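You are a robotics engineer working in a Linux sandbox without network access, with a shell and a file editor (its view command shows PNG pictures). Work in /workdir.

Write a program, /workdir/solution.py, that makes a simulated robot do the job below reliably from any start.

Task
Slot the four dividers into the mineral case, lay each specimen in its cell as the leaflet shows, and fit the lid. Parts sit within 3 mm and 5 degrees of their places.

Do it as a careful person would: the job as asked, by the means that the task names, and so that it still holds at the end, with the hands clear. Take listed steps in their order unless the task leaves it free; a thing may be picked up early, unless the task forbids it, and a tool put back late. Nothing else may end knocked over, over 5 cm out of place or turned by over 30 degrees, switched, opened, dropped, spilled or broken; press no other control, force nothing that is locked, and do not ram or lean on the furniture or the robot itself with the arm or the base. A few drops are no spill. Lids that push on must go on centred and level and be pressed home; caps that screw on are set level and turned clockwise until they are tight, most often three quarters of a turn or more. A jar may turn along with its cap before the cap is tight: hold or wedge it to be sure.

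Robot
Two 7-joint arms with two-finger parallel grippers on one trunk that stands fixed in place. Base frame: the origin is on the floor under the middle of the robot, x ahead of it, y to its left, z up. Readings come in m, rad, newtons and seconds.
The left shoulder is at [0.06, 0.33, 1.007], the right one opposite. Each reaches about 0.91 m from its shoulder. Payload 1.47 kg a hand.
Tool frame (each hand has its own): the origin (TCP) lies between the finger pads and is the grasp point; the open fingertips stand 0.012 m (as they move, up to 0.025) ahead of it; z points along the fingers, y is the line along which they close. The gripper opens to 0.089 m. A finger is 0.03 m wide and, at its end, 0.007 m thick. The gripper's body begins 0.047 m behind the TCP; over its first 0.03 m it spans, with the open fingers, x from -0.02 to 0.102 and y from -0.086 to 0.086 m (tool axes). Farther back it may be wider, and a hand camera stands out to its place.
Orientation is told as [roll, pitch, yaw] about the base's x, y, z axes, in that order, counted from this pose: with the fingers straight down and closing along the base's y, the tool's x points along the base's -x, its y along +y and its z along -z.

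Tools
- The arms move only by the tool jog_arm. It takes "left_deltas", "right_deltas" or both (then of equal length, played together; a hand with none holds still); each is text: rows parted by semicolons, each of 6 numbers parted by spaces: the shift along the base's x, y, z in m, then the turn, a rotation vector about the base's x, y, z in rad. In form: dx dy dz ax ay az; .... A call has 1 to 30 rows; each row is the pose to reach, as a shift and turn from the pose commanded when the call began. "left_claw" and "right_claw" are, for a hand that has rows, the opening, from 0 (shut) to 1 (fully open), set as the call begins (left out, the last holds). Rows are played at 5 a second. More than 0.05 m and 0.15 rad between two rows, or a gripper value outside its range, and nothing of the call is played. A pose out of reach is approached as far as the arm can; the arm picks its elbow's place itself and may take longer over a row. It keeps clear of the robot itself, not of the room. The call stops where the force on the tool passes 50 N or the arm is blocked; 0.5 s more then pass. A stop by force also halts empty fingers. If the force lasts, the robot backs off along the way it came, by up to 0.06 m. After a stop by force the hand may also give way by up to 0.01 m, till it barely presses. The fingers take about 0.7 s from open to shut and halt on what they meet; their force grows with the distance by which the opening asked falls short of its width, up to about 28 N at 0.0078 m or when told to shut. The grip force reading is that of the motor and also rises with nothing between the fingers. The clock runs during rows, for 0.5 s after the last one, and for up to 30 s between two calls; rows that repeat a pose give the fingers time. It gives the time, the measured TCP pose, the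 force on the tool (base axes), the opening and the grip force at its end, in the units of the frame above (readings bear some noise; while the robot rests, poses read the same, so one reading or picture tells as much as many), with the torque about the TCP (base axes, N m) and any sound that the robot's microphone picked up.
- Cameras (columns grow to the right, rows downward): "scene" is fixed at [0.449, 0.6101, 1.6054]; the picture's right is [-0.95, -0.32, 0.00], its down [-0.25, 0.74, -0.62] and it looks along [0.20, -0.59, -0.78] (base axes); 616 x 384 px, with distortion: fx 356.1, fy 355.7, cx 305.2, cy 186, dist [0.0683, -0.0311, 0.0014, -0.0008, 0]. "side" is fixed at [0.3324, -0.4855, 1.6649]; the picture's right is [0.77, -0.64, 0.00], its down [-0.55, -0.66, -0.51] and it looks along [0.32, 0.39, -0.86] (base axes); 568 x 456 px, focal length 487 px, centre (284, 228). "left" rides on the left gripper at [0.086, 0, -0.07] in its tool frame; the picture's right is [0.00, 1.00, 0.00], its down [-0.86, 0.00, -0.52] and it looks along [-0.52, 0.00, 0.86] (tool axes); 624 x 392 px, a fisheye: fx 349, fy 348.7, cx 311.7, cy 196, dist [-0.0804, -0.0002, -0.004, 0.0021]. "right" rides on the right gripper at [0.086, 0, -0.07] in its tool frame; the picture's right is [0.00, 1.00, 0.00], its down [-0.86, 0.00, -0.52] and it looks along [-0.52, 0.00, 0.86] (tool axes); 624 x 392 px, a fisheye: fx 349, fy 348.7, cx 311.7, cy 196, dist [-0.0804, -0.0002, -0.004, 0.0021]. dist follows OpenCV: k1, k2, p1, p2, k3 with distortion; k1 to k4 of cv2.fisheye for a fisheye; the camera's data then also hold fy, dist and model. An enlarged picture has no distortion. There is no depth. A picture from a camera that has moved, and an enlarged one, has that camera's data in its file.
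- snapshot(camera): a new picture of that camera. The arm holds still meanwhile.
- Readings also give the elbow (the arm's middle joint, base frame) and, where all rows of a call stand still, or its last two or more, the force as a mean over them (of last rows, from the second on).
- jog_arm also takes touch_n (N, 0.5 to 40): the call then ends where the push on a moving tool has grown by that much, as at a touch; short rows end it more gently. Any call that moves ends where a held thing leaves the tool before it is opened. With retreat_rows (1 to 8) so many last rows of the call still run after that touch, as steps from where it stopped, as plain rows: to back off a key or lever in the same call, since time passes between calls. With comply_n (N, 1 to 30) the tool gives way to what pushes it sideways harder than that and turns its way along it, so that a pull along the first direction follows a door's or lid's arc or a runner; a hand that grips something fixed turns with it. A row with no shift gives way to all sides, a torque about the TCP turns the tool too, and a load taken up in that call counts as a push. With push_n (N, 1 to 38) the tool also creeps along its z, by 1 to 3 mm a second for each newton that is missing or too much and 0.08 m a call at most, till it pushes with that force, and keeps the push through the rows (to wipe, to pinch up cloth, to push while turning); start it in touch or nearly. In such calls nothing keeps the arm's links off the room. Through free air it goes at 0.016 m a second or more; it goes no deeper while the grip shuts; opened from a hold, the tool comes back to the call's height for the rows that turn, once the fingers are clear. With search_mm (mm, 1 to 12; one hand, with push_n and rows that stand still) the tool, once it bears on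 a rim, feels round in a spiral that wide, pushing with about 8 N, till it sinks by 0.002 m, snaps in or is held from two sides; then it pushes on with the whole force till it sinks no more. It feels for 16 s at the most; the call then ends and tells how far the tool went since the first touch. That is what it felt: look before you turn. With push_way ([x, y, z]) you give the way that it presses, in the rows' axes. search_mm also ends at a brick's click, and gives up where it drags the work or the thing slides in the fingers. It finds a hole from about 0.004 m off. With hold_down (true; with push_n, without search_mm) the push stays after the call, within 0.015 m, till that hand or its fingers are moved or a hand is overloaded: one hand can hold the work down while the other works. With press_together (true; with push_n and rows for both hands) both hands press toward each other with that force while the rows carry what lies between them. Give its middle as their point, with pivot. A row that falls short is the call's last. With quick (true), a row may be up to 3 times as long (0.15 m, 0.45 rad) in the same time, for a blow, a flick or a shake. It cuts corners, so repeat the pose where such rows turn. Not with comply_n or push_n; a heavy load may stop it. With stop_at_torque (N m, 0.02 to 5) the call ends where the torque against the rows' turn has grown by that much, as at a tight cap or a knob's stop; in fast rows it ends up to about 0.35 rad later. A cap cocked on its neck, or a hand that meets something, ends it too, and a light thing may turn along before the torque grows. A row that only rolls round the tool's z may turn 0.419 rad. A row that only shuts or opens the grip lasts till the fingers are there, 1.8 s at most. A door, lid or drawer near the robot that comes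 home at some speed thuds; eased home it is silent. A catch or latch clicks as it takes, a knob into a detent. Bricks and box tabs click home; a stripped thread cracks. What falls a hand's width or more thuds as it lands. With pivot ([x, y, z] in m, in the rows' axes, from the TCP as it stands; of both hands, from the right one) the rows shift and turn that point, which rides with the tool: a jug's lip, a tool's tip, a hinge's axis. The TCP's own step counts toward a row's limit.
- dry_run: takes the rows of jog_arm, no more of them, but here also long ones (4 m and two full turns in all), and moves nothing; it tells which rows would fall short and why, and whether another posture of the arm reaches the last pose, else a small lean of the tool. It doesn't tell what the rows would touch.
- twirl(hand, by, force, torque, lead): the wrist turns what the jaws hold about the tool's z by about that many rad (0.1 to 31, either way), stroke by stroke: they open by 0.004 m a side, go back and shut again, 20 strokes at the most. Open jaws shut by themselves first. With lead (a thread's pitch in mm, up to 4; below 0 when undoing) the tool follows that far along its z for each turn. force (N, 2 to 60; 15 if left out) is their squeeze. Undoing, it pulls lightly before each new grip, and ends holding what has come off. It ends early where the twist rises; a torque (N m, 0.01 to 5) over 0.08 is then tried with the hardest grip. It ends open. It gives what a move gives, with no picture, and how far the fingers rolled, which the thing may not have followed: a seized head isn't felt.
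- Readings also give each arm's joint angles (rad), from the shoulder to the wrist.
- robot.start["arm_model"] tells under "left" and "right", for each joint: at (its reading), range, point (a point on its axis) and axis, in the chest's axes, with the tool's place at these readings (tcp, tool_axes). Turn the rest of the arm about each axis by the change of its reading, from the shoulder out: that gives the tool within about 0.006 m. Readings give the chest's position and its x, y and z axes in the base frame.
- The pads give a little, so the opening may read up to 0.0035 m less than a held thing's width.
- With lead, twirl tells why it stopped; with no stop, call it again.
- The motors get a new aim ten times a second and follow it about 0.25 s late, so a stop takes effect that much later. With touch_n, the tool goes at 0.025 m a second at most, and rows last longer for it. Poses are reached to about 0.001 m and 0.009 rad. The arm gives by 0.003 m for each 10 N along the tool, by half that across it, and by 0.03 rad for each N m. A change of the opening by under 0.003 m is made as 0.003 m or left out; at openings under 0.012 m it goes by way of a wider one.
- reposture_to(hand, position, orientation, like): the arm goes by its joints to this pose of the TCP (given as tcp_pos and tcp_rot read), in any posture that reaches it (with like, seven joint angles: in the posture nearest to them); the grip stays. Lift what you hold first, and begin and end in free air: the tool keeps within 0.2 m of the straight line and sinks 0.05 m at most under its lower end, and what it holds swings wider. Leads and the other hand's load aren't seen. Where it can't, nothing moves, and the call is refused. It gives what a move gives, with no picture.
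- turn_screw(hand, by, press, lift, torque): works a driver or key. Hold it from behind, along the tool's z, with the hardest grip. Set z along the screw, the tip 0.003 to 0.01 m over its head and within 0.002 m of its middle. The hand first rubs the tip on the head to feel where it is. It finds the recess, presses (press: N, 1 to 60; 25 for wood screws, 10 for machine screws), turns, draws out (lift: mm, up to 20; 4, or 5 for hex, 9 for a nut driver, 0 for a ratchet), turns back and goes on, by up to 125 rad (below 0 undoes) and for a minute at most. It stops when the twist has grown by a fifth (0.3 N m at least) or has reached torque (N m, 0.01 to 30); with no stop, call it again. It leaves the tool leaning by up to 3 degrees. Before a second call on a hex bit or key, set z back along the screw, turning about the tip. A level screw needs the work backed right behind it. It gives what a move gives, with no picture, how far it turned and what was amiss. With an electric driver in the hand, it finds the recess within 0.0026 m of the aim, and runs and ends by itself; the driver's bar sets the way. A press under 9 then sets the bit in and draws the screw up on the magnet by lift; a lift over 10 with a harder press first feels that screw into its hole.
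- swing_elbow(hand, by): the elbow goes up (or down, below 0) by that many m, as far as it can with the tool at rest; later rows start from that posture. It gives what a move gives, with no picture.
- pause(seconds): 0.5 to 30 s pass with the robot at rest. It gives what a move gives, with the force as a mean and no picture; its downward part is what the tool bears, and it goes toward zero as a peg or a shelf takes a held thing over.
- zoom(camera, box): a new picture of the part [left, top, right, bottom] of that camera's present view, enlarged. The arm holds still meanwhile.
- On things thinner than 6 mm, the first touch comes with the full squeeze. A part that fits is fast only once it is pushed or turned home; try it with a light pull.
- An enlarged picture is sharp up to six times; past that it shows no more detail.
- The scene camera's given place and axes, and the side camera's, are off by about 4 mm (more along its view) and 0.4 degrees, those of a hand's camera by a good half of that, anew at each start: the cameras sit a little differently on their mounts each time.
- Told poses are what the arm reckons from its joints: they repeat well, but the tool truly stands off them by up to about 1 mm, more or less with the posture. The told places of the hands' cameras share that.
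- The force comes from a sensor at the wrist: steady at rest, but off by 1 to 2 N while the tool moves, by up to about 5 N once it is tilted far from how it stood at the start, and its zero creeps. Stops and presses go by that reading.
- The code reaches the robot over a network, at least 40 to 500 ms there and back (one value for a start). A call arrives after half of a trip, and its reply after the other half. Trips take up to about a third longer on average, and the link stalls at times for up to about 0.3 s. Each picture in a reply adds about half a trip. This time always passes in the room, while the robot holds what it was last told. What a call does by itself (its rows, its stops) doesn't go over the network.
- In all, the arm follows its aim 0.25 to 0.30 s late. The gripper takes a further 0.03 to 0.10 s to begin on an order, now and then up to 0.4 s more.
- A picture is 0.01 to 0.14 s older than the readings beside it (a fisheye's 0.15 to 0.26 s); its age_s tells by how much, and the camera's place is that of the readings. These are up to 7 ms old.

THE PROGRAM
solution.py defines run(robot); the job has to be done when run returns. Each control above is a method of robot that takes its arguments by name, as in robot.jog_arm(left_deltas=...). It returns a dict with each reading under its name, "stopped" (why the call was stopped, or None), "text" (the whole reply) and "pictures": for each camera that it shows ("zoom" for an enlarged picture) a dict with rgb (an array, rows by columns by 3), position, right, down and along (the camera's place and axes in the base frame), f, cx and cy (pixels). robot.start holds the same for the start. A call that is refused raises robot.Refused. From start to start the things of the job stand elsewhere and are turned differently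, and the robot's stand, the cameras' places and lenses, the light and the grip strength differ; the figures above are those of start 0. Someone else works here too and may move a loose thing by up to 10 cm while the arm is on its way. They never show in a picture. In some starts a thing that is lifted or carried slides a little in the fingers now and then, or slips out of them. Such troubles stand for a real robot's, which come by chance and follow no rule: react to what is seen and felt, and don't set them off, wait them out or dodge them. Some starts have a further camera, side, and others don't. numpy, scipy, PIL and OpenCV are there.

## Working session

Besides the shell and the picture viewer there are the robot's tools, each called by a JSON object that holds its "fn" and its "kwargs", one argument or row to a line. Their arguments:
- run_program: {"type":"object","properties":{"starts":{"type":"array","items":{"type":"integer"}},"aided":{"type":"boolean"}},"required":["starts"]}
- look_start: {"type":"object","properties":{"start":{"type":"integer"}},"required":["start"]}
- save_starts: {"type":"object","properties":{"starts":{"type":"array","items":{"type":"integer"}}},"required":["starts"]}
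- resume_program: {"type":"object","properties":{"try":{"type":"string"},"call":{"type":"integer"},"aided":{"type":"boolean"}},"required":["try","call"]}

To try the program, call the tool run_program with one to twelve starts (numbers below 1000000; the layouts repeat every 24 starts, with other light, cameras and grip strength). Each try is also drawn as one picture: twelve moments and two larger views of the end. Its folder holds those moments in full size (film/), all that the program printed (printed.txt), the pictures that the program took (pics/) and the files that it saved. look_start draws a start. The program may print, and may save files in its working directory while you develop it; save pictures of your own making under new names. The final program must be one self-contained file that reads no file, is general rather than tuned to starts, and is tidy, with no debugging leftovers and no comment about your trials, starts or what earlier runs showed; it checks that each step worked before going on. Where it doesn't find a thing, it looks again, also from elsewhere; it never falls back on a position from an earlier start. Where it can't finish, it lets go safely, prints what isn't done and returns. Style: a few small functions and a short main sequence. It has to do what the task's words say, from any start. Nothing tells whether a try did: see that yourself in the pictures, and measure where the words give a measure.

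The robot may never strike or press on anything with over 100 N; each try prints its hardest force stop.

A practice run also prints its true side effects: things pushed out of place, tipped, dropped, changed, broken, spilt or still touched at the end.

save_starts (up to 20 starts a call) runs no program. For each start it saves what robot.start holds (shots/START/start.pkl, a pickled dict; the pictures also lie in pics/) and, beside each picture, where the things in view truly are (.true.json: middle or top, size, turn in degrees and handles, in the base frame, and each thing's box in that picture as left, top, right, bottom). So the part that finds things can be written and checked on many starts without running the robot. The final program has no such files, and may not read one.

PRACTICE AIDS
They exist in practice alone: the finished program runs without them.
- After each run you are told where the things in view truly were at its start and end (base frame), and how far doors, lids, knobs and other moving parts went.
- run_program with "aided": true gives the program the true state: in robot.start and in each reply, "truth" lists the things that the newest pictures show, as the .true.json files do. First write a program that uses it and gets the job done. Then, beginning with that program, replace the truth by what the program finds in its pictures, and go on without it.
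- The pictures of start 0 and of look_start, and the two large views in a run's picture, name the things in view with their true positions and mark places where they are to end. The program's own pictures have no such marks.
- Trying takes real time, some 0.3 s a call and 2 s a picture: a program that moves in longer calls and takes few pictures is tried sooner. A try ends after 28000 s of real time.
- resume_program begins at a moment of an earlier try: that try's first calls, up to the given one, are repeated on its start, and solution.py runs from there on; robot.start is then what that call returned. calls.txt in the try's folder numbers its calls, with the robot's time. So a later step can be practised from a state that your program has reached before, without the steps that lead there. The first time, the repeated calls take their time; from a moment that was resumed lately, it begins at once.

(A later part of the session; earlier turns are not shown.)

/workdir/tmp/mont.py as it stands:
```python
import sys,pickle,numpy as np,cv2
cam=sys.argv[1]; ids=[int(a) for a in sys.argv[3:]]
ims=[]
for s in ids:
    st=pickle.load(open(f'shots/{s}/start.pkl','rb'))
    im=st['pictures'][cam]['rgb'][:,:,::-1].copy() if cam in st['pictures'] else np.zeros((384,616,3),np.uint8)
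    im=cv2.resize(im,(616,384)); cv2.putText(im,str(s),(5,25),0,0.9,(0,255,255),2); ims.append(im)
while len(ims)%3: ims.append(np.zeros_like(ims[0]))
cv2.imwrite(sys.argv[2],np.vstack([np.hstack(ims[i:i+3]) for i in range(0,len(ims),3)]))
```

View /workdir/tmp/m1.png

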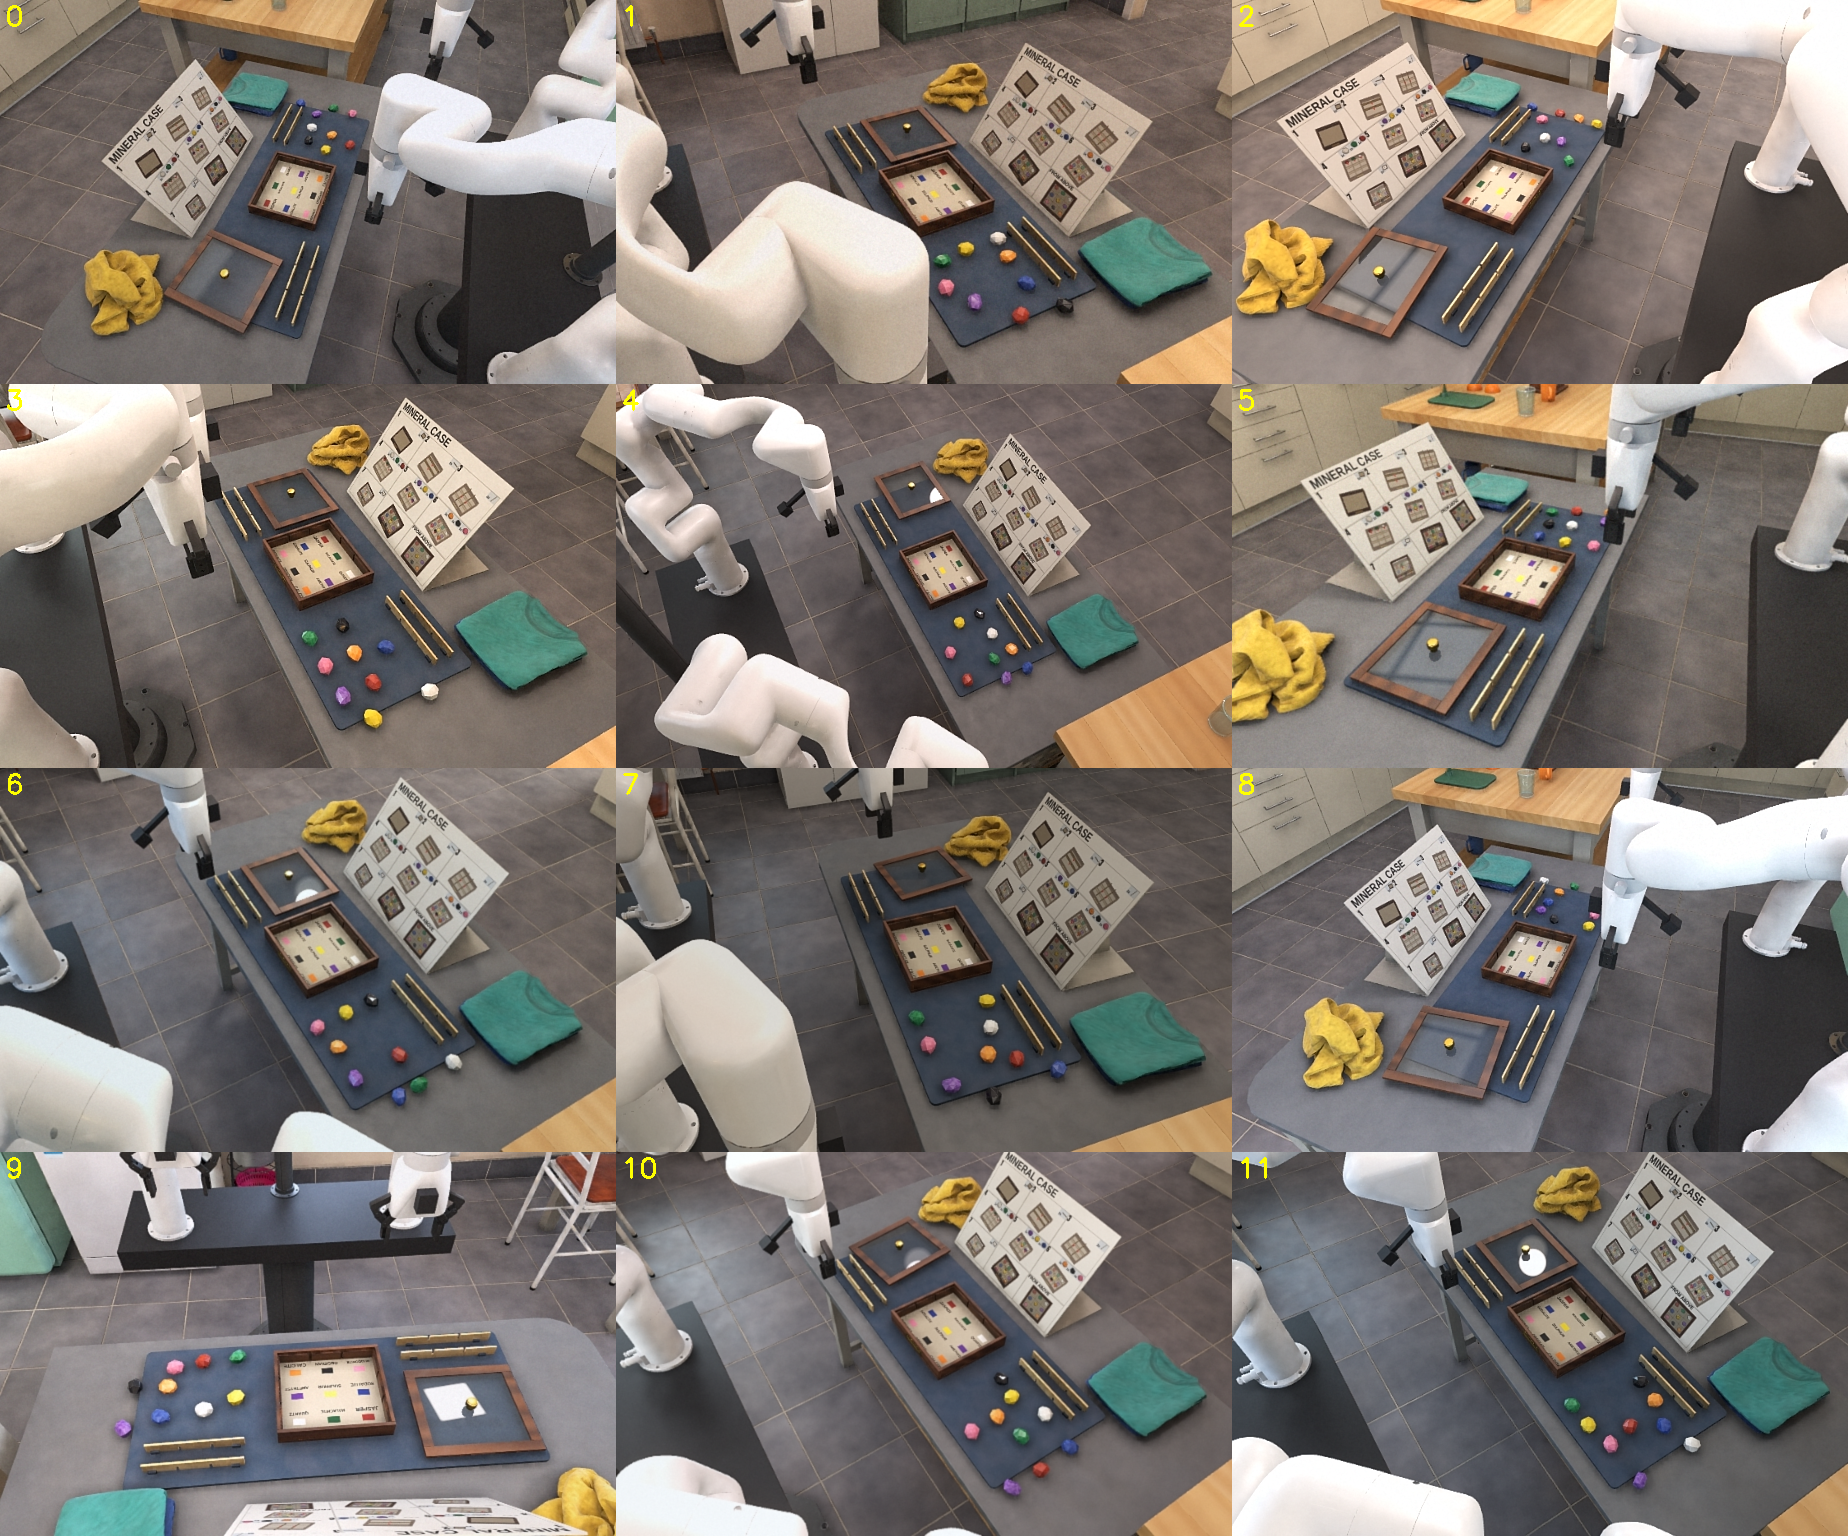

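View /workdir/tmp/m2.png

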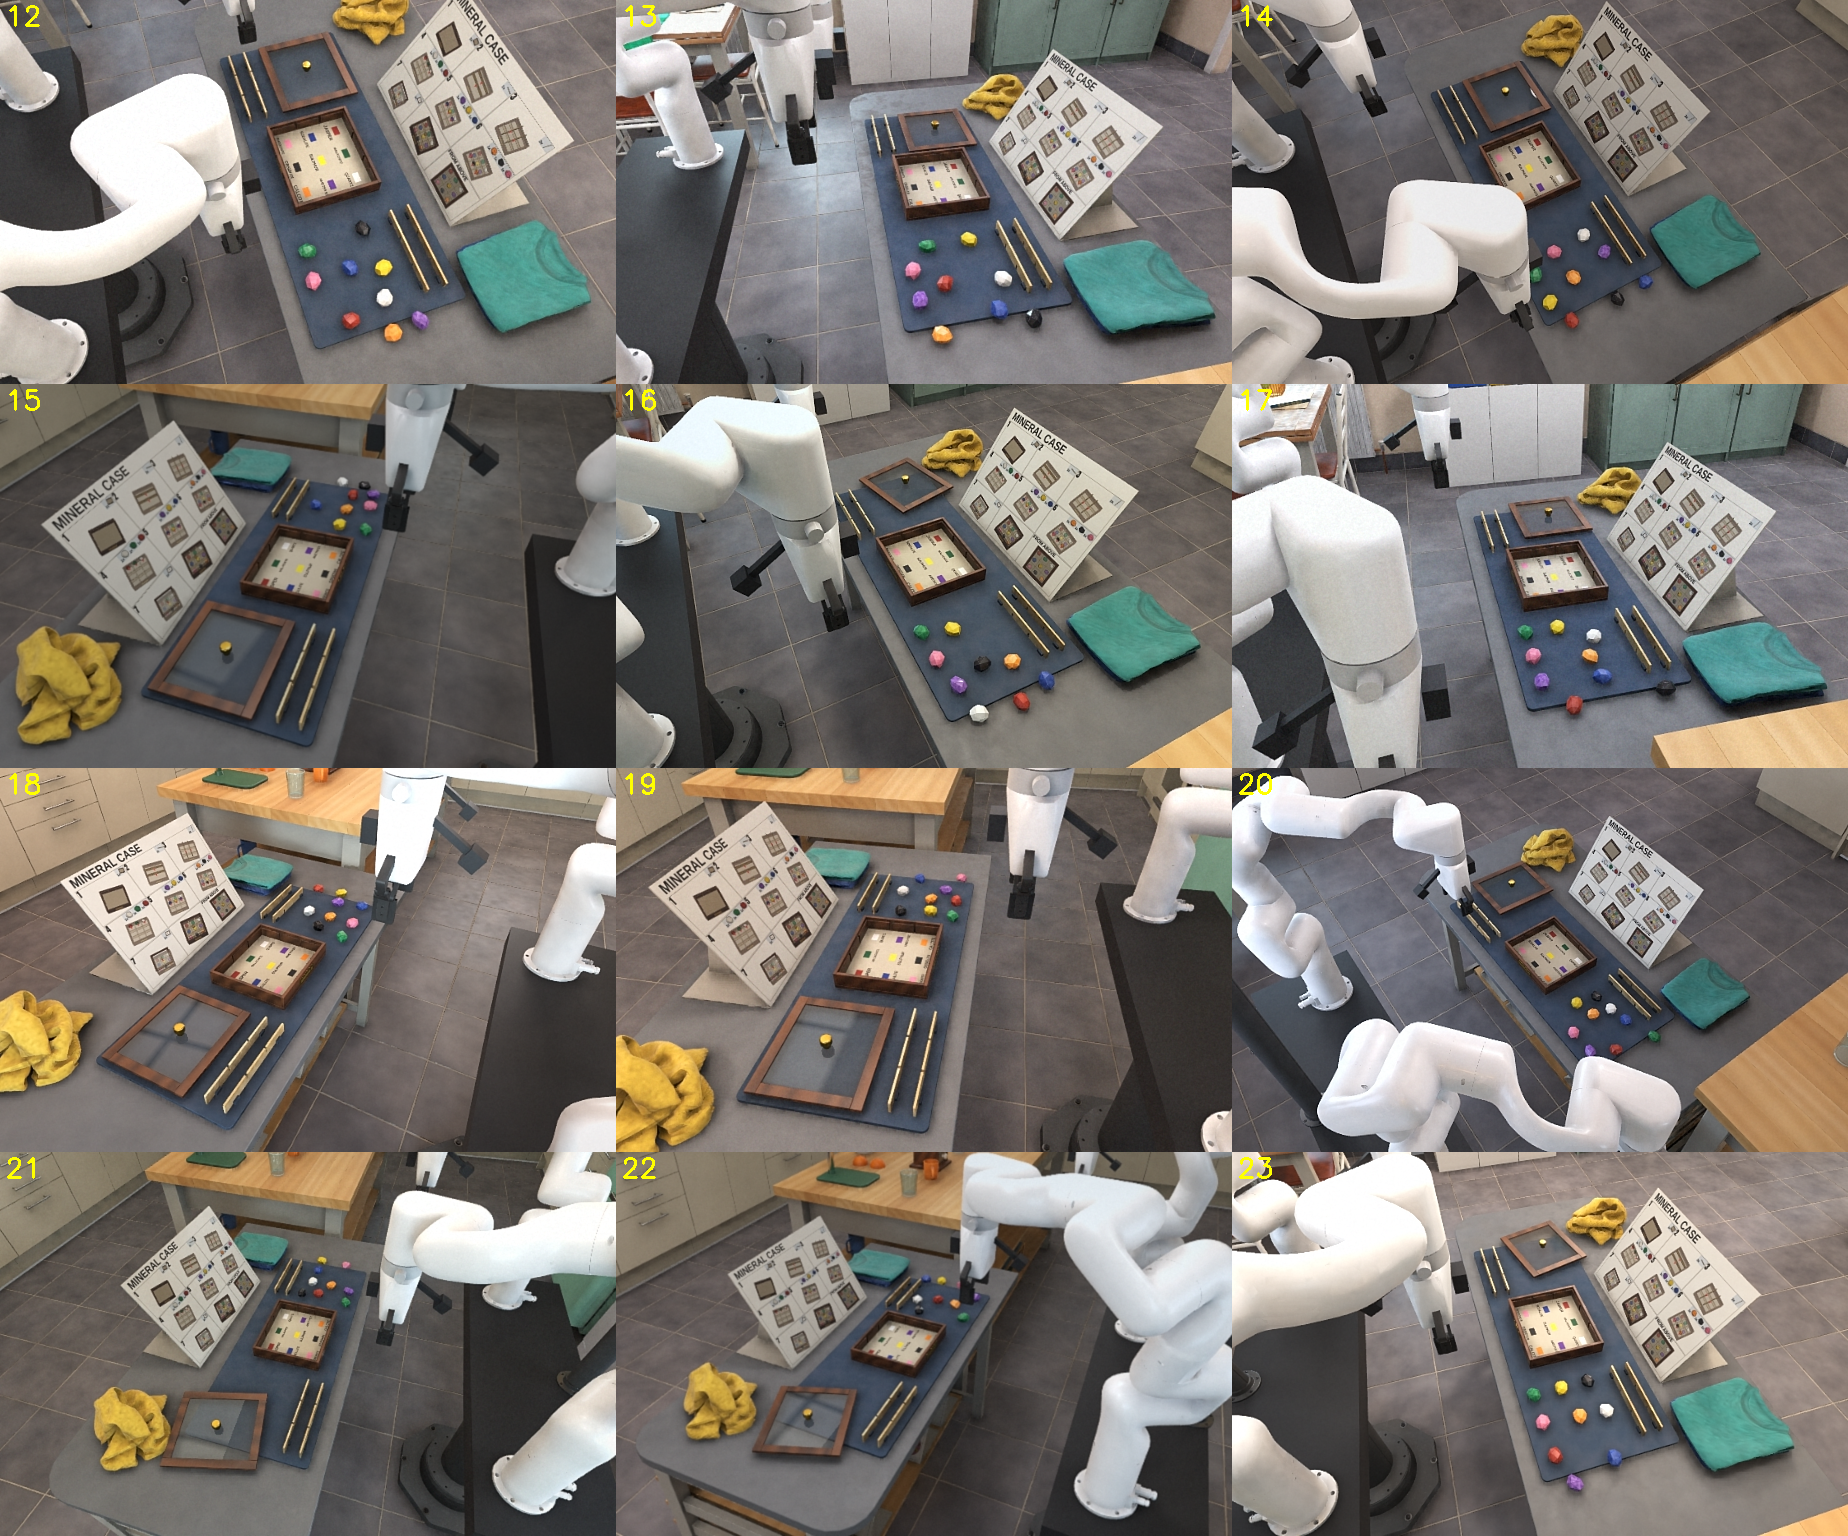

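```bash
cd /workdir; grep -v specimen tmp/summ.txt | grep -v "long div" | cut -c1-170; echo; grep specimen tmp/summ.txt | awk '{ if ($10!=0) print }' | cut -c1-150
```

```text
===== 0 ['scene', 'right', 'left', 'side'] [0.437, 0.1551, 1.013] [0.3869, -0.2538, 1.0809] [0.002, 0.0, 0.002] [0.002, 0.0, 0.0] [-0.0001, 0.0001, 1.007] [1.0, 0.0004, 0
   blue craft board [0.685, 0.005, 0.748] [0.78, 0.32, 0.016] -90.0 0 [0.74, 0.756]
   glazed case lid [0.748, 0.315, 0.764] [0.222, 0.198, 0.033] 174.0 0 [0.748, 0.781]
   mineral case [0.674, 0.005, 0.767] [0.222, 0.199, 0.039] -90.0 0 [0.748, 0.787]
   short divider [0.77, -0.26, 0.76] [0.183, 0.004, 0.024] -90.0 0 [0.748, 0.772]
   short divider [0.81, -0.26, 0.76] [0.183, 0.004, 0.024] -90.0 0 [0.748, 0.772]
===== 1 ['scene', 'right', 'left', 'side'] [0.4434, 0.1319, 1.0612] [0.2931, -0.6558, 1.0404] [0.0, 0.0, 0.0] [0.0, 0.0, 0.0] [0.0002, -0.0, 1.0072] [1.0, 0.0004, 0.0]
   blue craft board [0.685, -0.045, 0.748] [0.78, 0.32, 0.016] -90.0 0 [0.74, 0.756]
   glazed case lid [0.73, 0.225, 0.764] [0.222, 0.198, 0.033] -90.0 0 [0.748, 0.781]
   mineral case [0.675, -0.045, 0.767] [0.222, 0.199, 0.039] -90.0 0 [0.748, 0.787]
   short divider [0.77, -0.31, 0.76] [0.183, 0.004, 0.024] -90.0 0 [0.748, 0.772]
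   short divider [0.81, -0.31, 0.76] [0.183, 0.004, 0.024] -90.0 0 [0.748, 0.772]
===== 2 ['scene', 'right', 'left', 'side'] [0.3774, 0.1038, 1.0873] [0.4498, -0.2281, 1.0069] [-0.004, 0.004, 0.0] [-0.002, 0.0, 0.002] [-0.0001, -0.0001, 1.007] [1.0, 0.
   glazed case lid [0.769, 0.395, 0.763] [0.222, 0.198, 0.033] 96.0 3 [0.739, 0.788]
   mineral case [0.674, 0.055, 0.767] [0.222, 0.199, 0.039] -90.0 0 [0.748, 0.787]
   short divider [0.77, -0.21, 0.76] [0.183, 0.004, 0.024] -90.0 0 [0.748, 0.772]
   short divider [0.81, -0.21, 0.76] [0.183, 0.004, 0.024] -90.0 0 [0.748, 0.772]
===== 3 ['scene', 'right', 'left', 'side'] [0.461, 0.0417, 0.9996] [0.3789, -0.2657, 1.1008] [0.0, 0.0, 0.0] [0.0, -0.002, 0.0] [0.0001, -0.0001, 1.007] [1.0, 0.0004, 0.0
   blue craft board [0.685, -0.095, 0.748] [0.78, 0.32, 0.016] -90.0 0 [0.74, 0.756]
   glazed case lid [0.73, 0.175, 0.764] [0.222, 0.198, 0.033] -90.0 0 [0.748, 0.781]
   mineral case [0.675, -0.095, 0.767] [0.222, 0.199, 0.039] -90.0 0 [0.748, 0.787]
   short divider [0.77, -0.36, 0.76] [0.183, 0.004, 0.024] -90.0 0 [0.748, 0.772]
   short divider [0.81, -0.36, 0.76] [0.183, 0.004, 0.024] -90.0 0 [0.748, 0.772]
===== 4 ['scene', 'right', 'left', 'side'] [0.3668, 0.1382, 1.0763] [0.3447, -0.6118, 1.03] [0.0, 0.0, 0.0] [0.0, 0.0, 0.0] [-0.0002, 0.0001, 1.0068] [1.0, 0.0004, 0.0]
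   glazed case lid [0.74, 0.417, 0.764] [0.222, 0.198, 0.033] 90.0 0 [0.748, 0.781]
   mineral case [0.674, 0.055, 0.767] [0.222, 0.199, 0.039] -90.0 0 [0.748, 0.787]
   short divider [0.77, -0.21, 0.76] [0.183, 0.004, 0.024] -90.0 0 [0.748, 0.772]
   short divider [0.81, -0.21, 0.76] [0.183, 0.004, 0.024] -90.0 0 [0.748, 0.772]
===== 5 ['scene', 'right', 'left', 'side'] [0.4464, 0.1231, 0.9949] [0.404, -0.2256, 1.0683] [0.0, 0.0, 0.002] [0.0, 0.0, 0.0] [-0.0001, -0.0, 1.0071] [1.0, 0.0004, 0.0]
   blue craft board [0.685, 0.055, 0.748] [0.78, 0.32, 0.016] -90.0 0 [0.74, 0.756]
   glazed case lid [0.73, 0.325, 0.764] [0.222, 0.198, 0.033] -90.0 0 [0.748, 0.781]
   mineral case [0.674, 0.055, 0.767] [0.222, 0.199, 0.039] -90.0 0 [0.748, 0.787]
   short divider [0.77, -0.21, 0.76] [0.183, 0.004, 0.024] -90.0 0 [0.748, 0.772]
   short divider [0.81, -0.21, 0.76] [0.183, 0.004, 0.024] -90.0 0 [0.748, 0.772]
===== 6 ['scene', 'right', 'left', 'side'] [0.4372, 0.1518, 1.0678] [0.3403, -0.616, 1.057] [0.0, 0.0, 0.001] [-0.002, 0.0, 0.002] [-0.0, -0.0, 1.007] [1.0, 0.0004, 0.0]
   blue craft board [0.685, 0.055, 0.748] [0.78, 0.32, 0.016] -90.0 0 [0.74, 0.756]
   glazed case lid [0.73, 0.325, 0.764] [0.222, 0.198, 0.033] -90.0 0 [0.748, 0.781]
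   mineral case [0.674, 0.055, 0.767] [0.222, 0.199, 0.039] -90.0 0 [0.748, 0.787]
   short divider [0.77, -0.21, 0.76] [0.183, 0.004, 0.024] -90.0 0 [0.748, 0.772]
   short divider [0.81, -0.21, 0.76] [0.183, 0.004, 0.024] -90.0 0 [0.748, 0.772]
===== 7 ['scene', 'right', 'left', 'side'] [0.5855, 0.0857, 1.0476] [0.2923, -0.6562, 1.0508] [0.0, 0.0, 0.0] [0.0, 0.0, 0.0] [0.0, 0.0002, 1.007] [1.0, 0.0004, 0.0]
   blue craft board [0.685, -0.045, 0.748] [0.78, 0.32, 0.016] -90.0 0 [0.74, 0.756]
   glazed case lid [0.754, 0.28, 0.764] [0.222, 0.198, 0.033] 8.0 0 [0.748, 0.781]
   mineral case [0.675, -0.045, 0.767] [0.222, 0.199, 0.039] -90.0 0 [0.748, 0.787]
   short divider [0.77, -0.31, 0.76] [0.183, 0.004, 0.024] -90.0 0 [0.748, 0.772]
   short divider [0.81, -0.31, 0.76] [0.183, 0.004, 0.024] -90.0 0 [0.748, 0.772]
===== 8 ['scene', 'right', 'left', 'side'] [0.438, 0.149, 1.0001] [0.4959, -0.3467, 1.0288] [-0.002, 0.001, 0.0] [0.0, 0.0, 0.0] [0.0, -0.0001, 1.0072] [1.0, 0.0, 0.0]
   blue craft board [0.685, 0.005, 0.748] [0.78, 0.32, 0.016] -90.0 0 [0.74, 0.756]
   glazed case lid [0.735, 0.343, 0.764] [0.222, 0.198, 0.033] -172.0 0 [0.748, 0.781]
   mineral case [0.675, 0.005, 0.767] [0.222, 0.199, 0.039] -90.0 0 [0.748, 0.787]
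   short divider [0.77, -0.26, 0.76] [0.183, 0.004, 0.024] -90.0 0 [0.748, 0.772]
   short divider [0.81, -0.26, 0.76] [0.183, 0.004, 0.024] -90.0 0 [0.748, 0.772]
===== 9 ['scene', 'right', 'left', 'side'] [0.4857, 0.2229, 1.0038] [0.4131, -0.208, 1.081] [0.0, -0.002, 0.002] [0.0, -0.002, 0.0] [0.0002, 0.0002, 1.007] [1.0, 0.0004, 
   blue craft board [0.685, 0.055, 0.748] [0.78, 0.32, 0.016] -90.0 0 [0.74, 0.756]
   glazed case lid [0.73, 0.325, 0.764] [0.222, 0.198, 0.033] -90.0 0 [0.748, 0.781]
   mineral case [0.674, 0.055, 0.767] [0.222, 0.199, 0.039] -90.0 0 [0.748, 0.787]
   short divider [0.77, -0.21, 0.76] [0.183, 0.004, 0.024] -90.0 0 [0.748, 0.772]
   short divider [0.81, -0.21, 0.76] [0.183, 0.004, 0.024] -90.0 0 [0.748, 0.772]
===== 10 ['scene', 'right', 'left', 'side'] [0.4346, 0.1605, 0.9983] [0.3191, -0.6353, 1.0434] [0.0, 0.0, 0.002] [0.002, 0.0, 0.0] [-0.0001, 0.0001, 1.0071] [1.0, 0.0004,
   blue craft board [0.685, 0.005, 0.748] [0.78, 0.32, 0.016] -90.0 0 [0.74, 0.756]
   glazed case lid [0.728, 0.331, 0.764] [0.222, 0.198, 0.033] -173.0 0 [0.748, 0.781]
   mineral case [0.674, 0.005, 0.767] [0.222, 0.199, 0.039] -90.0 0 [0.748, 0.787]
   short divider [0.77, -0.26, 0.76] [0.183, 0.004, 0.024] -90.0 0 [0.748, 0.772]
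   short divider [0.81, -0.26, 0.76] [0.183, 0.004, 0.024] -90.0 0 [0.748, 0.772]
===== 11 ['scene', 'right', 'left', 'side'] [0.4299, 0.1703, 1.0012] [0.3481, -0.6084, 1.0897] [0.002, 0.002, 0.0] [0.0, 0.0, 0.0] [0.0, 0.0, 1.0069] [1.0, 0.0, 0.0]
   blue craft board [0.685, 0.055, 0.748] [0.78, 0.32, 0.016] -90.0 0 [0.74, 0.756]
   glazed case lid [0.73, 0.325, 0.764] [0.222, 0.198, 0.033] -90.0 0 [0.748, 0.781]
   mineral case [0.675, 0.055, 0.767] [0.222, 0.199, 0.039] -90.0 0 [0.748, 0.787]
   short divider [0.77, -0.21, 0.76] [0.183, 0.004, 0.024] -90.0 0 [0.748, 0.772]
   short divider [0.81, -0.21, 0.76] [0.183, 0.004, 0.024] -90.0 0 [0.748, 0.772]
===== 12 ['scene', 'right', 'left', 'side'] [0.5651, 0.0849, 1.0443] [0.4382, -0.3039, 1.0333] [0.0, 0.0, 0.002] [0.0, 0.0, 0.002] [0.0002, -0.0001, 1.007] [1.0, 0.0004, 
   blue craft board [0.685, -0.095, 0.748] [0.78, 0.32, 0.016] -90.0 0 [0.74, 0.756]
   glazed case lid [0.73, 0.175, 0.764] [0.222, 0.198, 0.033] -90.0 0 [0.748, 0.781]
   mineral case [0.675, -0.095, 0.767] [0.222, 0.199, 0.039] -90.0 0 [0.748, 0.787]
   short divider [0.77, -0.36, 0.76] [0.183, 0.004, 0.024] -90.0 0 [0.748, 0.772]
   short divider [0.81, -0.36, 0.76] [0.183, 0.004, 0.024] -90.0 0 [0.748, 0.772]
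===== 13 ['scene', 'right', 'left', 'side'] [0.4333, 0.1623, 0.9981] [0.408, -0.2181, 1.0876] [0.0, -0.002, 0.0] [-0.002, 0.0, 0.002] [0.0001, 0.0001, 1.007] [1.0, 0.0004
   blue craft board [0.685, 0.055, 0.748] [0.78, 0.32, 0.016] -90.0 0 [0.74, 0.756]
   glazed case lid [0.73, 0.325, 0.764] [0.222, 0.198, 0.033] -90.0 0 [0.748, 0.781]
   mineral case [0.674, 0.055, 0.767] [0.222, 0.199, 0.039] -90.0 0 [0.748, 0.787]
   short divider [0.77, -0.21, 0.76] [0.183, 0.004, 0.024] -90.0 0 [0.748, 0.772]
   short divider [0.81, -0.21, 0.76] [0.183, 0.004, 0.024] -90.0 0 [0.748, 0.772]
===== 14 ['scene', 'right', 'left', 'side'] [0.3883, 0.0515, 1.1003] [0.4663, -0.3975, 1.0398] [0.0, 0.002, 0.002] [0.0, 0.002, 0.0] [-0.0, -0.0001, 1.0068] [1.0, 0.0, 0.
   glazed case lid [0.73, 0.225, 0.764] [0.222, 0.198, 0.033] -90.0 0 [0.748, 0.781]
   mineral case [0.674, -0.045, 0.767] [0.222, 0.199, 0.039] -90.0 0 [0.748, 0.787]
   short divider [0.77, -0.31, 0.76] [0.183, 0.004, 0.024] -90.0 0 [0.748, 0.772]
   short divider [0.81, -0.31, 0.76] [0.183, 0.004, 0.024] -90.0 0 [0.748, 0.772]
===== 15 ['scene', 'right', 'left', 'side'] [0.4625, 0.0169, 1.0792] [0.4336, -0.3606, 1.0764] [0.0, 0.0, 0.0] [0.001, -0.002, -0.004] [-0.0, -0.0001, 1.007] [1.0, 0.0, 0
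   blue craft board [0.685, -0.145, 0.748] [0.78, 0.32, 0.016] -90.0 0 [0.74, 0.756]
   glazed case lid [0.73, 0.125, 0.764] [0.222, 0.198, 0.033] -90.0 0 [0.748, 0.781]
   mineral case [0.674, -0.145, 0.767] [0.222, 0.199, 0.039] -90.0 0 [0.748, 0.787]
   short divider [0.77, -0.41, 0.76] [0.183, 0.004, 0.024] -90.0 0 [0.748, 0.772]
   short divider [0.81, -0.41, 0.76] [0.183, 0.004, 0.024] -90.0 0 [0.748, 0.772]
===== 16 ['scene', 'right', 'left', 'side'] [0.5272, 0.0857, 0.9997] [0.4313, -0.3968, 1.027] [0.0, 0.002, 0.001] [0.002, 0.0, -0.002] [-0.0, 0.0001, 1.007] [1.0, 0.0, 0.
   blue craft board [0.735, -0.145, 0.748] [0.78, 0.32, 0.016] -90.0 0 [0.74, 0.756]
   glazed case lid [0.813, 0.195, 0.764] [0.222, 0.198, 0.033] 105.0 0 [0.748, 0.781]
   mineral case [0.725, -0.145, 0.767] [0.222, 0.199, 0.039] -90.0 0 [0.748, 0.787]
   short divider [0.82, -0.41, 0.76] [0.183, 0.004, 0.024] -90.0 0 [0.748, 0.772]
   short divider [0.86, -0.41, 0.76] [0.183, 0.004, 0.024] -90.0 0 [0.748, 0.772]
===== 17 ['scene', 'right', 'left', 'side'] [0.4333, 0.1629, 1.0038] [0.3399, -0.6163, 1.0114] [0.002, 0.002, 0.002] [0.0, 0.0, 0.0] [0.0001, -0.0002, 1.007] [1.0, 0.0004
   blue craft board [0.685, 0.055, 0.748] [0.78, 0.32, 0.016] -90.0 0 [0.74, 0.756]
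   glazed case lid [0.741, 0.373, 0.764] [0.222, 0.198, 0.033] -88.0 0 [0.748, 0.781]
   mineral case [0.674, 0.055, 0.767] [0.222, 0.199, 0.039] -90.0 0 [0.748, 0.787]
   short divider [0.77, -0.21, 0.76] [0.183, 0.004, 0.024] -90.0 0 [0.748, 0.772]
   short divider [0.81, -0.21, 0.76] [0.183, 0.004, 0.024] -90.0 0 [0.748, 0.772]
===== 18 ['scene', 'right', 'left', 'side'] [0.3706, 0.1271, 1.1007] [0.4184, -0.1965, 1.0477] [0.0, 0.0, 0.002] [-0.002, 0.0, 0.0] [-0.0, -0.0001, 1.0069] [1.0, 0.0004, 
   glazed case lid [0.73, 0.275, 0.764] [0.222, 0.198, 0.033] -90.0 0 [0.748, 0.781]
   mineral case [0.674, 0.005, 0.767] [0.222, 0.199, 0.039] -90.0 0 [0.748, 0.787]
   short divider [0.77, -0.26, 0.76] [0.183, 0.004, 0.024] -90.0 0 [0.748, 0.772]
   short divider [0.81, -0.26, 0.76] [0.183, 0.004, 0.024] -90.0 0 [0.748, 0.772]
===== 19 ['scene', 'right', 'left', 'side'] [0.4302, 0.1714, 1.0495] [0.3955, -0.2405, 1.101] [0.0, 0.0, 0.0] [0.0, -0.002, 0.0] [-0.0, 0.0001, 1.0071] [1.0, 0.0004, 0.0]
   blue craft board [0.685, 0.005, 0.748] [0.78, 0.32, 0.016] -90.0 0 [0.74, 0.756]
   glazed case lid [0.73, 0.275, 0.764] [0.222, 0.198, 0.033] -90.0 0 [0.748, 0.781]
   mineral case [0.674, 0.005, 0.767] [0.222, 0.199, 0.039] -90.0 0 [0.748, 0.787]
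   short divider [0.77, -0.26, 0.76] [0.183, 0.004, 0.024] -90.0 0 [0.748, 0.772]
   short divider [0.81, -0.26, 0.76] [0.183, 0.004, 0.024] -90.0 0 [0.748, 0.772]
===== 20 ['scene', 'right', 'left', 'side'] [0.4359, 0.1558, 1.0627] [0.3389, -0.6171, 1.0906] [-0.002, 0.0, 0.002] [0.0, 0.0, 0.0] [-0.0002, 0.0, 1.0069] [1.0, 0.0, 0.0]
   blue craft board [0.685, 0.055, 0.748] [0.78, 0.32, 0.016] -90.0 0 [0.74, 0.756]
   glazed case lid [0.752, 0.389, 0.764] [0.222, 0.198, 0.033] 179.0 3 [0.74, 0.788]
   mineral case [0.675, 0.055, 0.767] [0.222, 0.199, 0.039] -90.0 0 [0.748, 0.787]
   short divider [0.77, -0.21, 0.76] [0.183, 0.004, 0.024] -90.0 0 [0.748, 0.772]
   short divider [0.81, -0.21, 0.76] [0.183, 0.004, 0.024] -90.0 0 [0.748, 0.772]
===== 21 ['scene', 'right', 'left', 'side'] [0.4208, 0.1937, 1.0102] [0.4073, -0.2191, 1.1018] [0.0, 0.0, 0.0] [0.003, -0.001, 0.004] [-0.0002, -0.0002, 1.0071] [1.0, 0.0
   blue craft board [0.685, 0.055, 0.748] [0.78, 0.32, 0.016] -90.0 0 [0.74, 0.756]
   glazed case lid [0.767, 0.412, 0.763] [0.222, 0.198, 0.033] -167.0 3 [0.739, 0.787]
   mineral case [0.674, 0.055, 0.767] [0.222, 0.199, 0.039] -90.0 0 [0.748, 0.787]
   short divider [0.77, -0.21, 0.76] [0.183, 0.004, 0.024] -90.0 0 [0.748, 0.772]
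   short divider [0.81, -0.21, 0.76] [0.183, 0.004, 0.024] -90.0 0 [0.748, 0.772]
===== 22 ['scene', 'right', 'left', 'side'] [0.4225, 0.1901, 1.0779] [0.3377, -0.6184, 1.0538] [-0.002, 0.0, 0.002] [0.0, 0.0, 0.0] [0.0, -0.0001, 1.007] [1.0, 0.0004, 0.
   blue craft board [0.685, 0.055, 0.748] [0.78, 0.32, 0.016] -90.0 0 [0.74, 0.756]
   glazed case lid [0.743, 0.418, 0.764] [0.222, 0.198, 0.033] 110.0 0 [0.748, 0.781]
   mineral case [0.674, 0.055, 0.767] [0.222, 0.199, 0.039] -90.0 0 [0.748, 0.787]
   short divider [0.77, -0.21, 0.76] [0.183, 0.004, 0.024] -90.0 0 [0.748, 0.772]
   short divider [0.81, -0.21, 0.76] [0.183, 0.004, 0.024] -90.0 0 [0.748, 0.772]
===== 23 ['scene', 'right', 'left', 'side'] [0.3843, 0.0749, 1.094] [0.4022, -0.2294, 1.0581] [0.0, 0.0, 0.001] [0.0, 0.0, 0.0] [0.0, 0.0, 1.007] [1.0, 0.0004, 0.0]
   glazed case lid [0.748, 0.291, 0.764] [0.222, 0.198, 0.033] 104.0 0 [0.748, 0.781]
   mineral case [0.675, -0.045, 0.767] [0.222, 0.199, 0.039] -90.0 0 [0.748, 0.787]
   short divider [0.77, -0.31, 0.76] [0.183, 0.004, 0.024] -90.0 0 [0.748, 0.772]
   short divider [0.81, -0.31, 0.76] [0.183, 0.004, 0.024] -90.0 0 [0.748, 0.772]

   rhodonite specimen [0.593, -0.393, 0.756] [0.036, 0.032, 0.021] 76.0 24 [0.738, 0.775]
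   obsidian specimen [0.75, -0.448, 0.755] [0.037, 0.029, 0.022] -38.0 26 [0.735, 0.775]
   jasper specimen [0.685, -0.347, 0.754] [0.035, 0.029, 0.022] -176.0 27 [0.737, 0.772]
   sulphur specimen [0.558, -0.343, 0.756] [0.034, 0.03, 0.021] -38.0 29 [0.735, 0.776]
   quartz specimen [0.724, -0.497, 0.754] [0.035, 0.031, 0.022] -176.0 28 [0.736, 0.771]
   sulphur specimen [0.593, -0.494, 0.755] [0.034, 0.03, 0.021] -61.0 39 [0.733, 0.778]
   amethyst specimen [0.666, -0.345, 0.756] [0.036, 0.028, 0.022] -124.0 22 [0.737, 0.774]
   sodalite specimen [0.736, -0.346, 0.755] [0.038, 0.03, 0.022] -137.0 40 [0.732, 0.778]
   calcite specimen [0.568, -0.35, 0.754] [0.036, 0.032, 0.022] -44.0 27 [0.735, 0.774]
   malachite specimen [0.671, -0.356, 0.753] [0.038, 0.029, 0.022] 176.0 85 [0.731, 0.776]
   quartz specimen [0.765, -0.348, 0.755] [0.035, 0.031, 0.022] 116.0 19 [0.737, 0.772]
   sodalite specimen [0.782, -0.445, 0.756] [0.038, 0.03, 0.022] 29.0 35 [0.735, 0.777]
   jasper specimen [0.564, -0.395, 0.756] [0.035, 0.029, 0.022] 114.0 23 [0.737, 0.774]
   quartz specimen [0.787, -0.397, 0.754] [0.035, 0.031, 0.022] 171.0 42 [0.735, 0.773]
   obsidian specimen [0.622, -0.345, 0.756] [0.037, 0.029, 0.022] 19.0 26 [0.737, 0.774]
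   amethyst specimen [0.56, -0.403, 0.752] [0.036, 0.028, 0.022] 121.0 8 [0.738, 0.766]
   sodalite specimen [0.721, -0.399, 0.754] [0.038, 0.03, 0.022] 131.0 30 [0.733, 0.775]
   amethyst specimen [0.581, -0.35, 0.753] [0.036, 0.028, 0.022] -154.0 85 [0.735, 0.771]
   quartz specimen [0.723, -0.348, 0.754] [0.035, 0.031, 0.022] 153.0 21 [0.736, 0.772]
   amethyst specimen [0.734, -0.497, 0.755] [0.036, 0.028, 0.022] -64.0 20 [0.738, 0.773]
   jasper specimen [0.582, -0.45, 0.755] [0.035, 0.029, 0.022] 111.0 27 [0.736, 0.774]
   quartz specimen [0.631, -0.546, 0.755] [0.035, 0.031, 0.022] -13.0 53 [0.736, 0.775]
   sodalite specimen [0.786, -0.545, 0.755] [0.038, 0.03, 0.022] -99.0 24 [0.737, 0.774]
   jasper specimen [0.607, -0.348, 0.755] [0.035, 0.029, 0.022] -117.0 22 [0.736, 0.773]
   obsidian specimen [0.781, -0.347, 0.755] [0.037, 0.029, 0.022] -174.0 24 [0.738, 0.772]
   jasper specimen [0.734, -0.397, 0.755] [0.035, 0.029, 0.022] 17.0 34 [0.736, 0.773]
   rhodonite specimen [0.563, -0.397, 0.755] [0.036, 0.032, 0.021] 119.0 28 [0.735, 0.776]
   malachite specimen [0.742, -0.351, 0.754] [0.038, 0.029, 0.022] 111.0 24 [0.734, 0.774]
   rhodonite specimen [0.607, -0.345, 0.755] [0.036, 0.032, 0.021] 49.0 25 [0.735, 0.775]
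   rhodonite specimen [0.638, -0.35, 0.754] [0.036, 0.032, 0.021] -52.0 24 [0.734, 0.773]
```

{"fn": "look_start", "kwargs": {
  "start": 9
}}

```text
time_s: 0.0
left_tcp_pos: [0.4857, 0.2229, 1.0038]
left_tcp_rot: [0.0, -0.002, 0.002]
left_ft_force: [0.0, 0.0, 0.0]
left_ft_torque: [0.0, 0.0, 0.0]
left_width: 0.0888
left_grasp_force: 0.1
left_joint angles: [1.646, -0.45, -1.208, 2.051, -0.44, 1.286, -2.536]
left_elbow: [0.117, 0.4371, 1.2789]
right_tcp_pos: [0.4131, -0.208, 1.081]
right_tcp_rot: [0.0, -0.002, 0.0]
right_ft_force: [0.0, 0.0, 0.0]
right_ft_torque: [0.0, 0.0, 0.0]
right_width: 0.0888
right_grasp_force: 0.1
right_joint angles: [1.388, -0.567, -0.784, 2.051, -0.391, 1.517, -2.431]
right_elbow: [0.0739, -0.461, 1.2741]
chest position: [0.0002, 0.0002, 1.007]
chest axes: [[1.0, 0.0004, 0.0], [-0.0004, 1.0, 0.0], [0.0, 0.0, 1.0]]
pictures: runs/003_start9/pics/000_scene.png, runs/003_start9/pics/000_right.png, runs/003_start9/pics/000_left.png, runs/003_start9/pics/000_side.png
```

View /workdir/runs/003_start9/pics/000_scene.png

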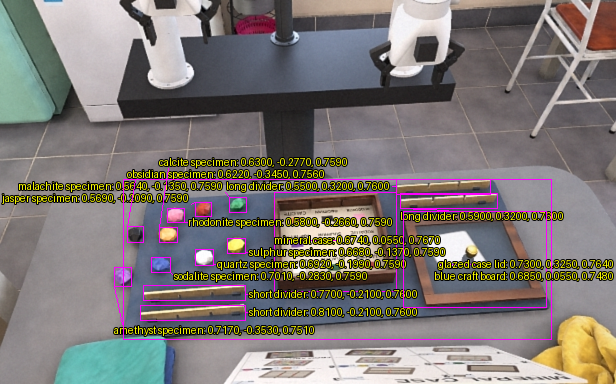

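```bash
cd /workdir; python3 tmp/mont.py left tmp/m1.png 0 1 2 3 4 5 6 7 8 9 10 11; python3 tmp/mont.py right tmp/m2.png 0 1 2 3 4 5 6 7 8 9 10 11; ls runs runs/*
```

```text
runs:
003_start9

runs/003_start9:
pics
```

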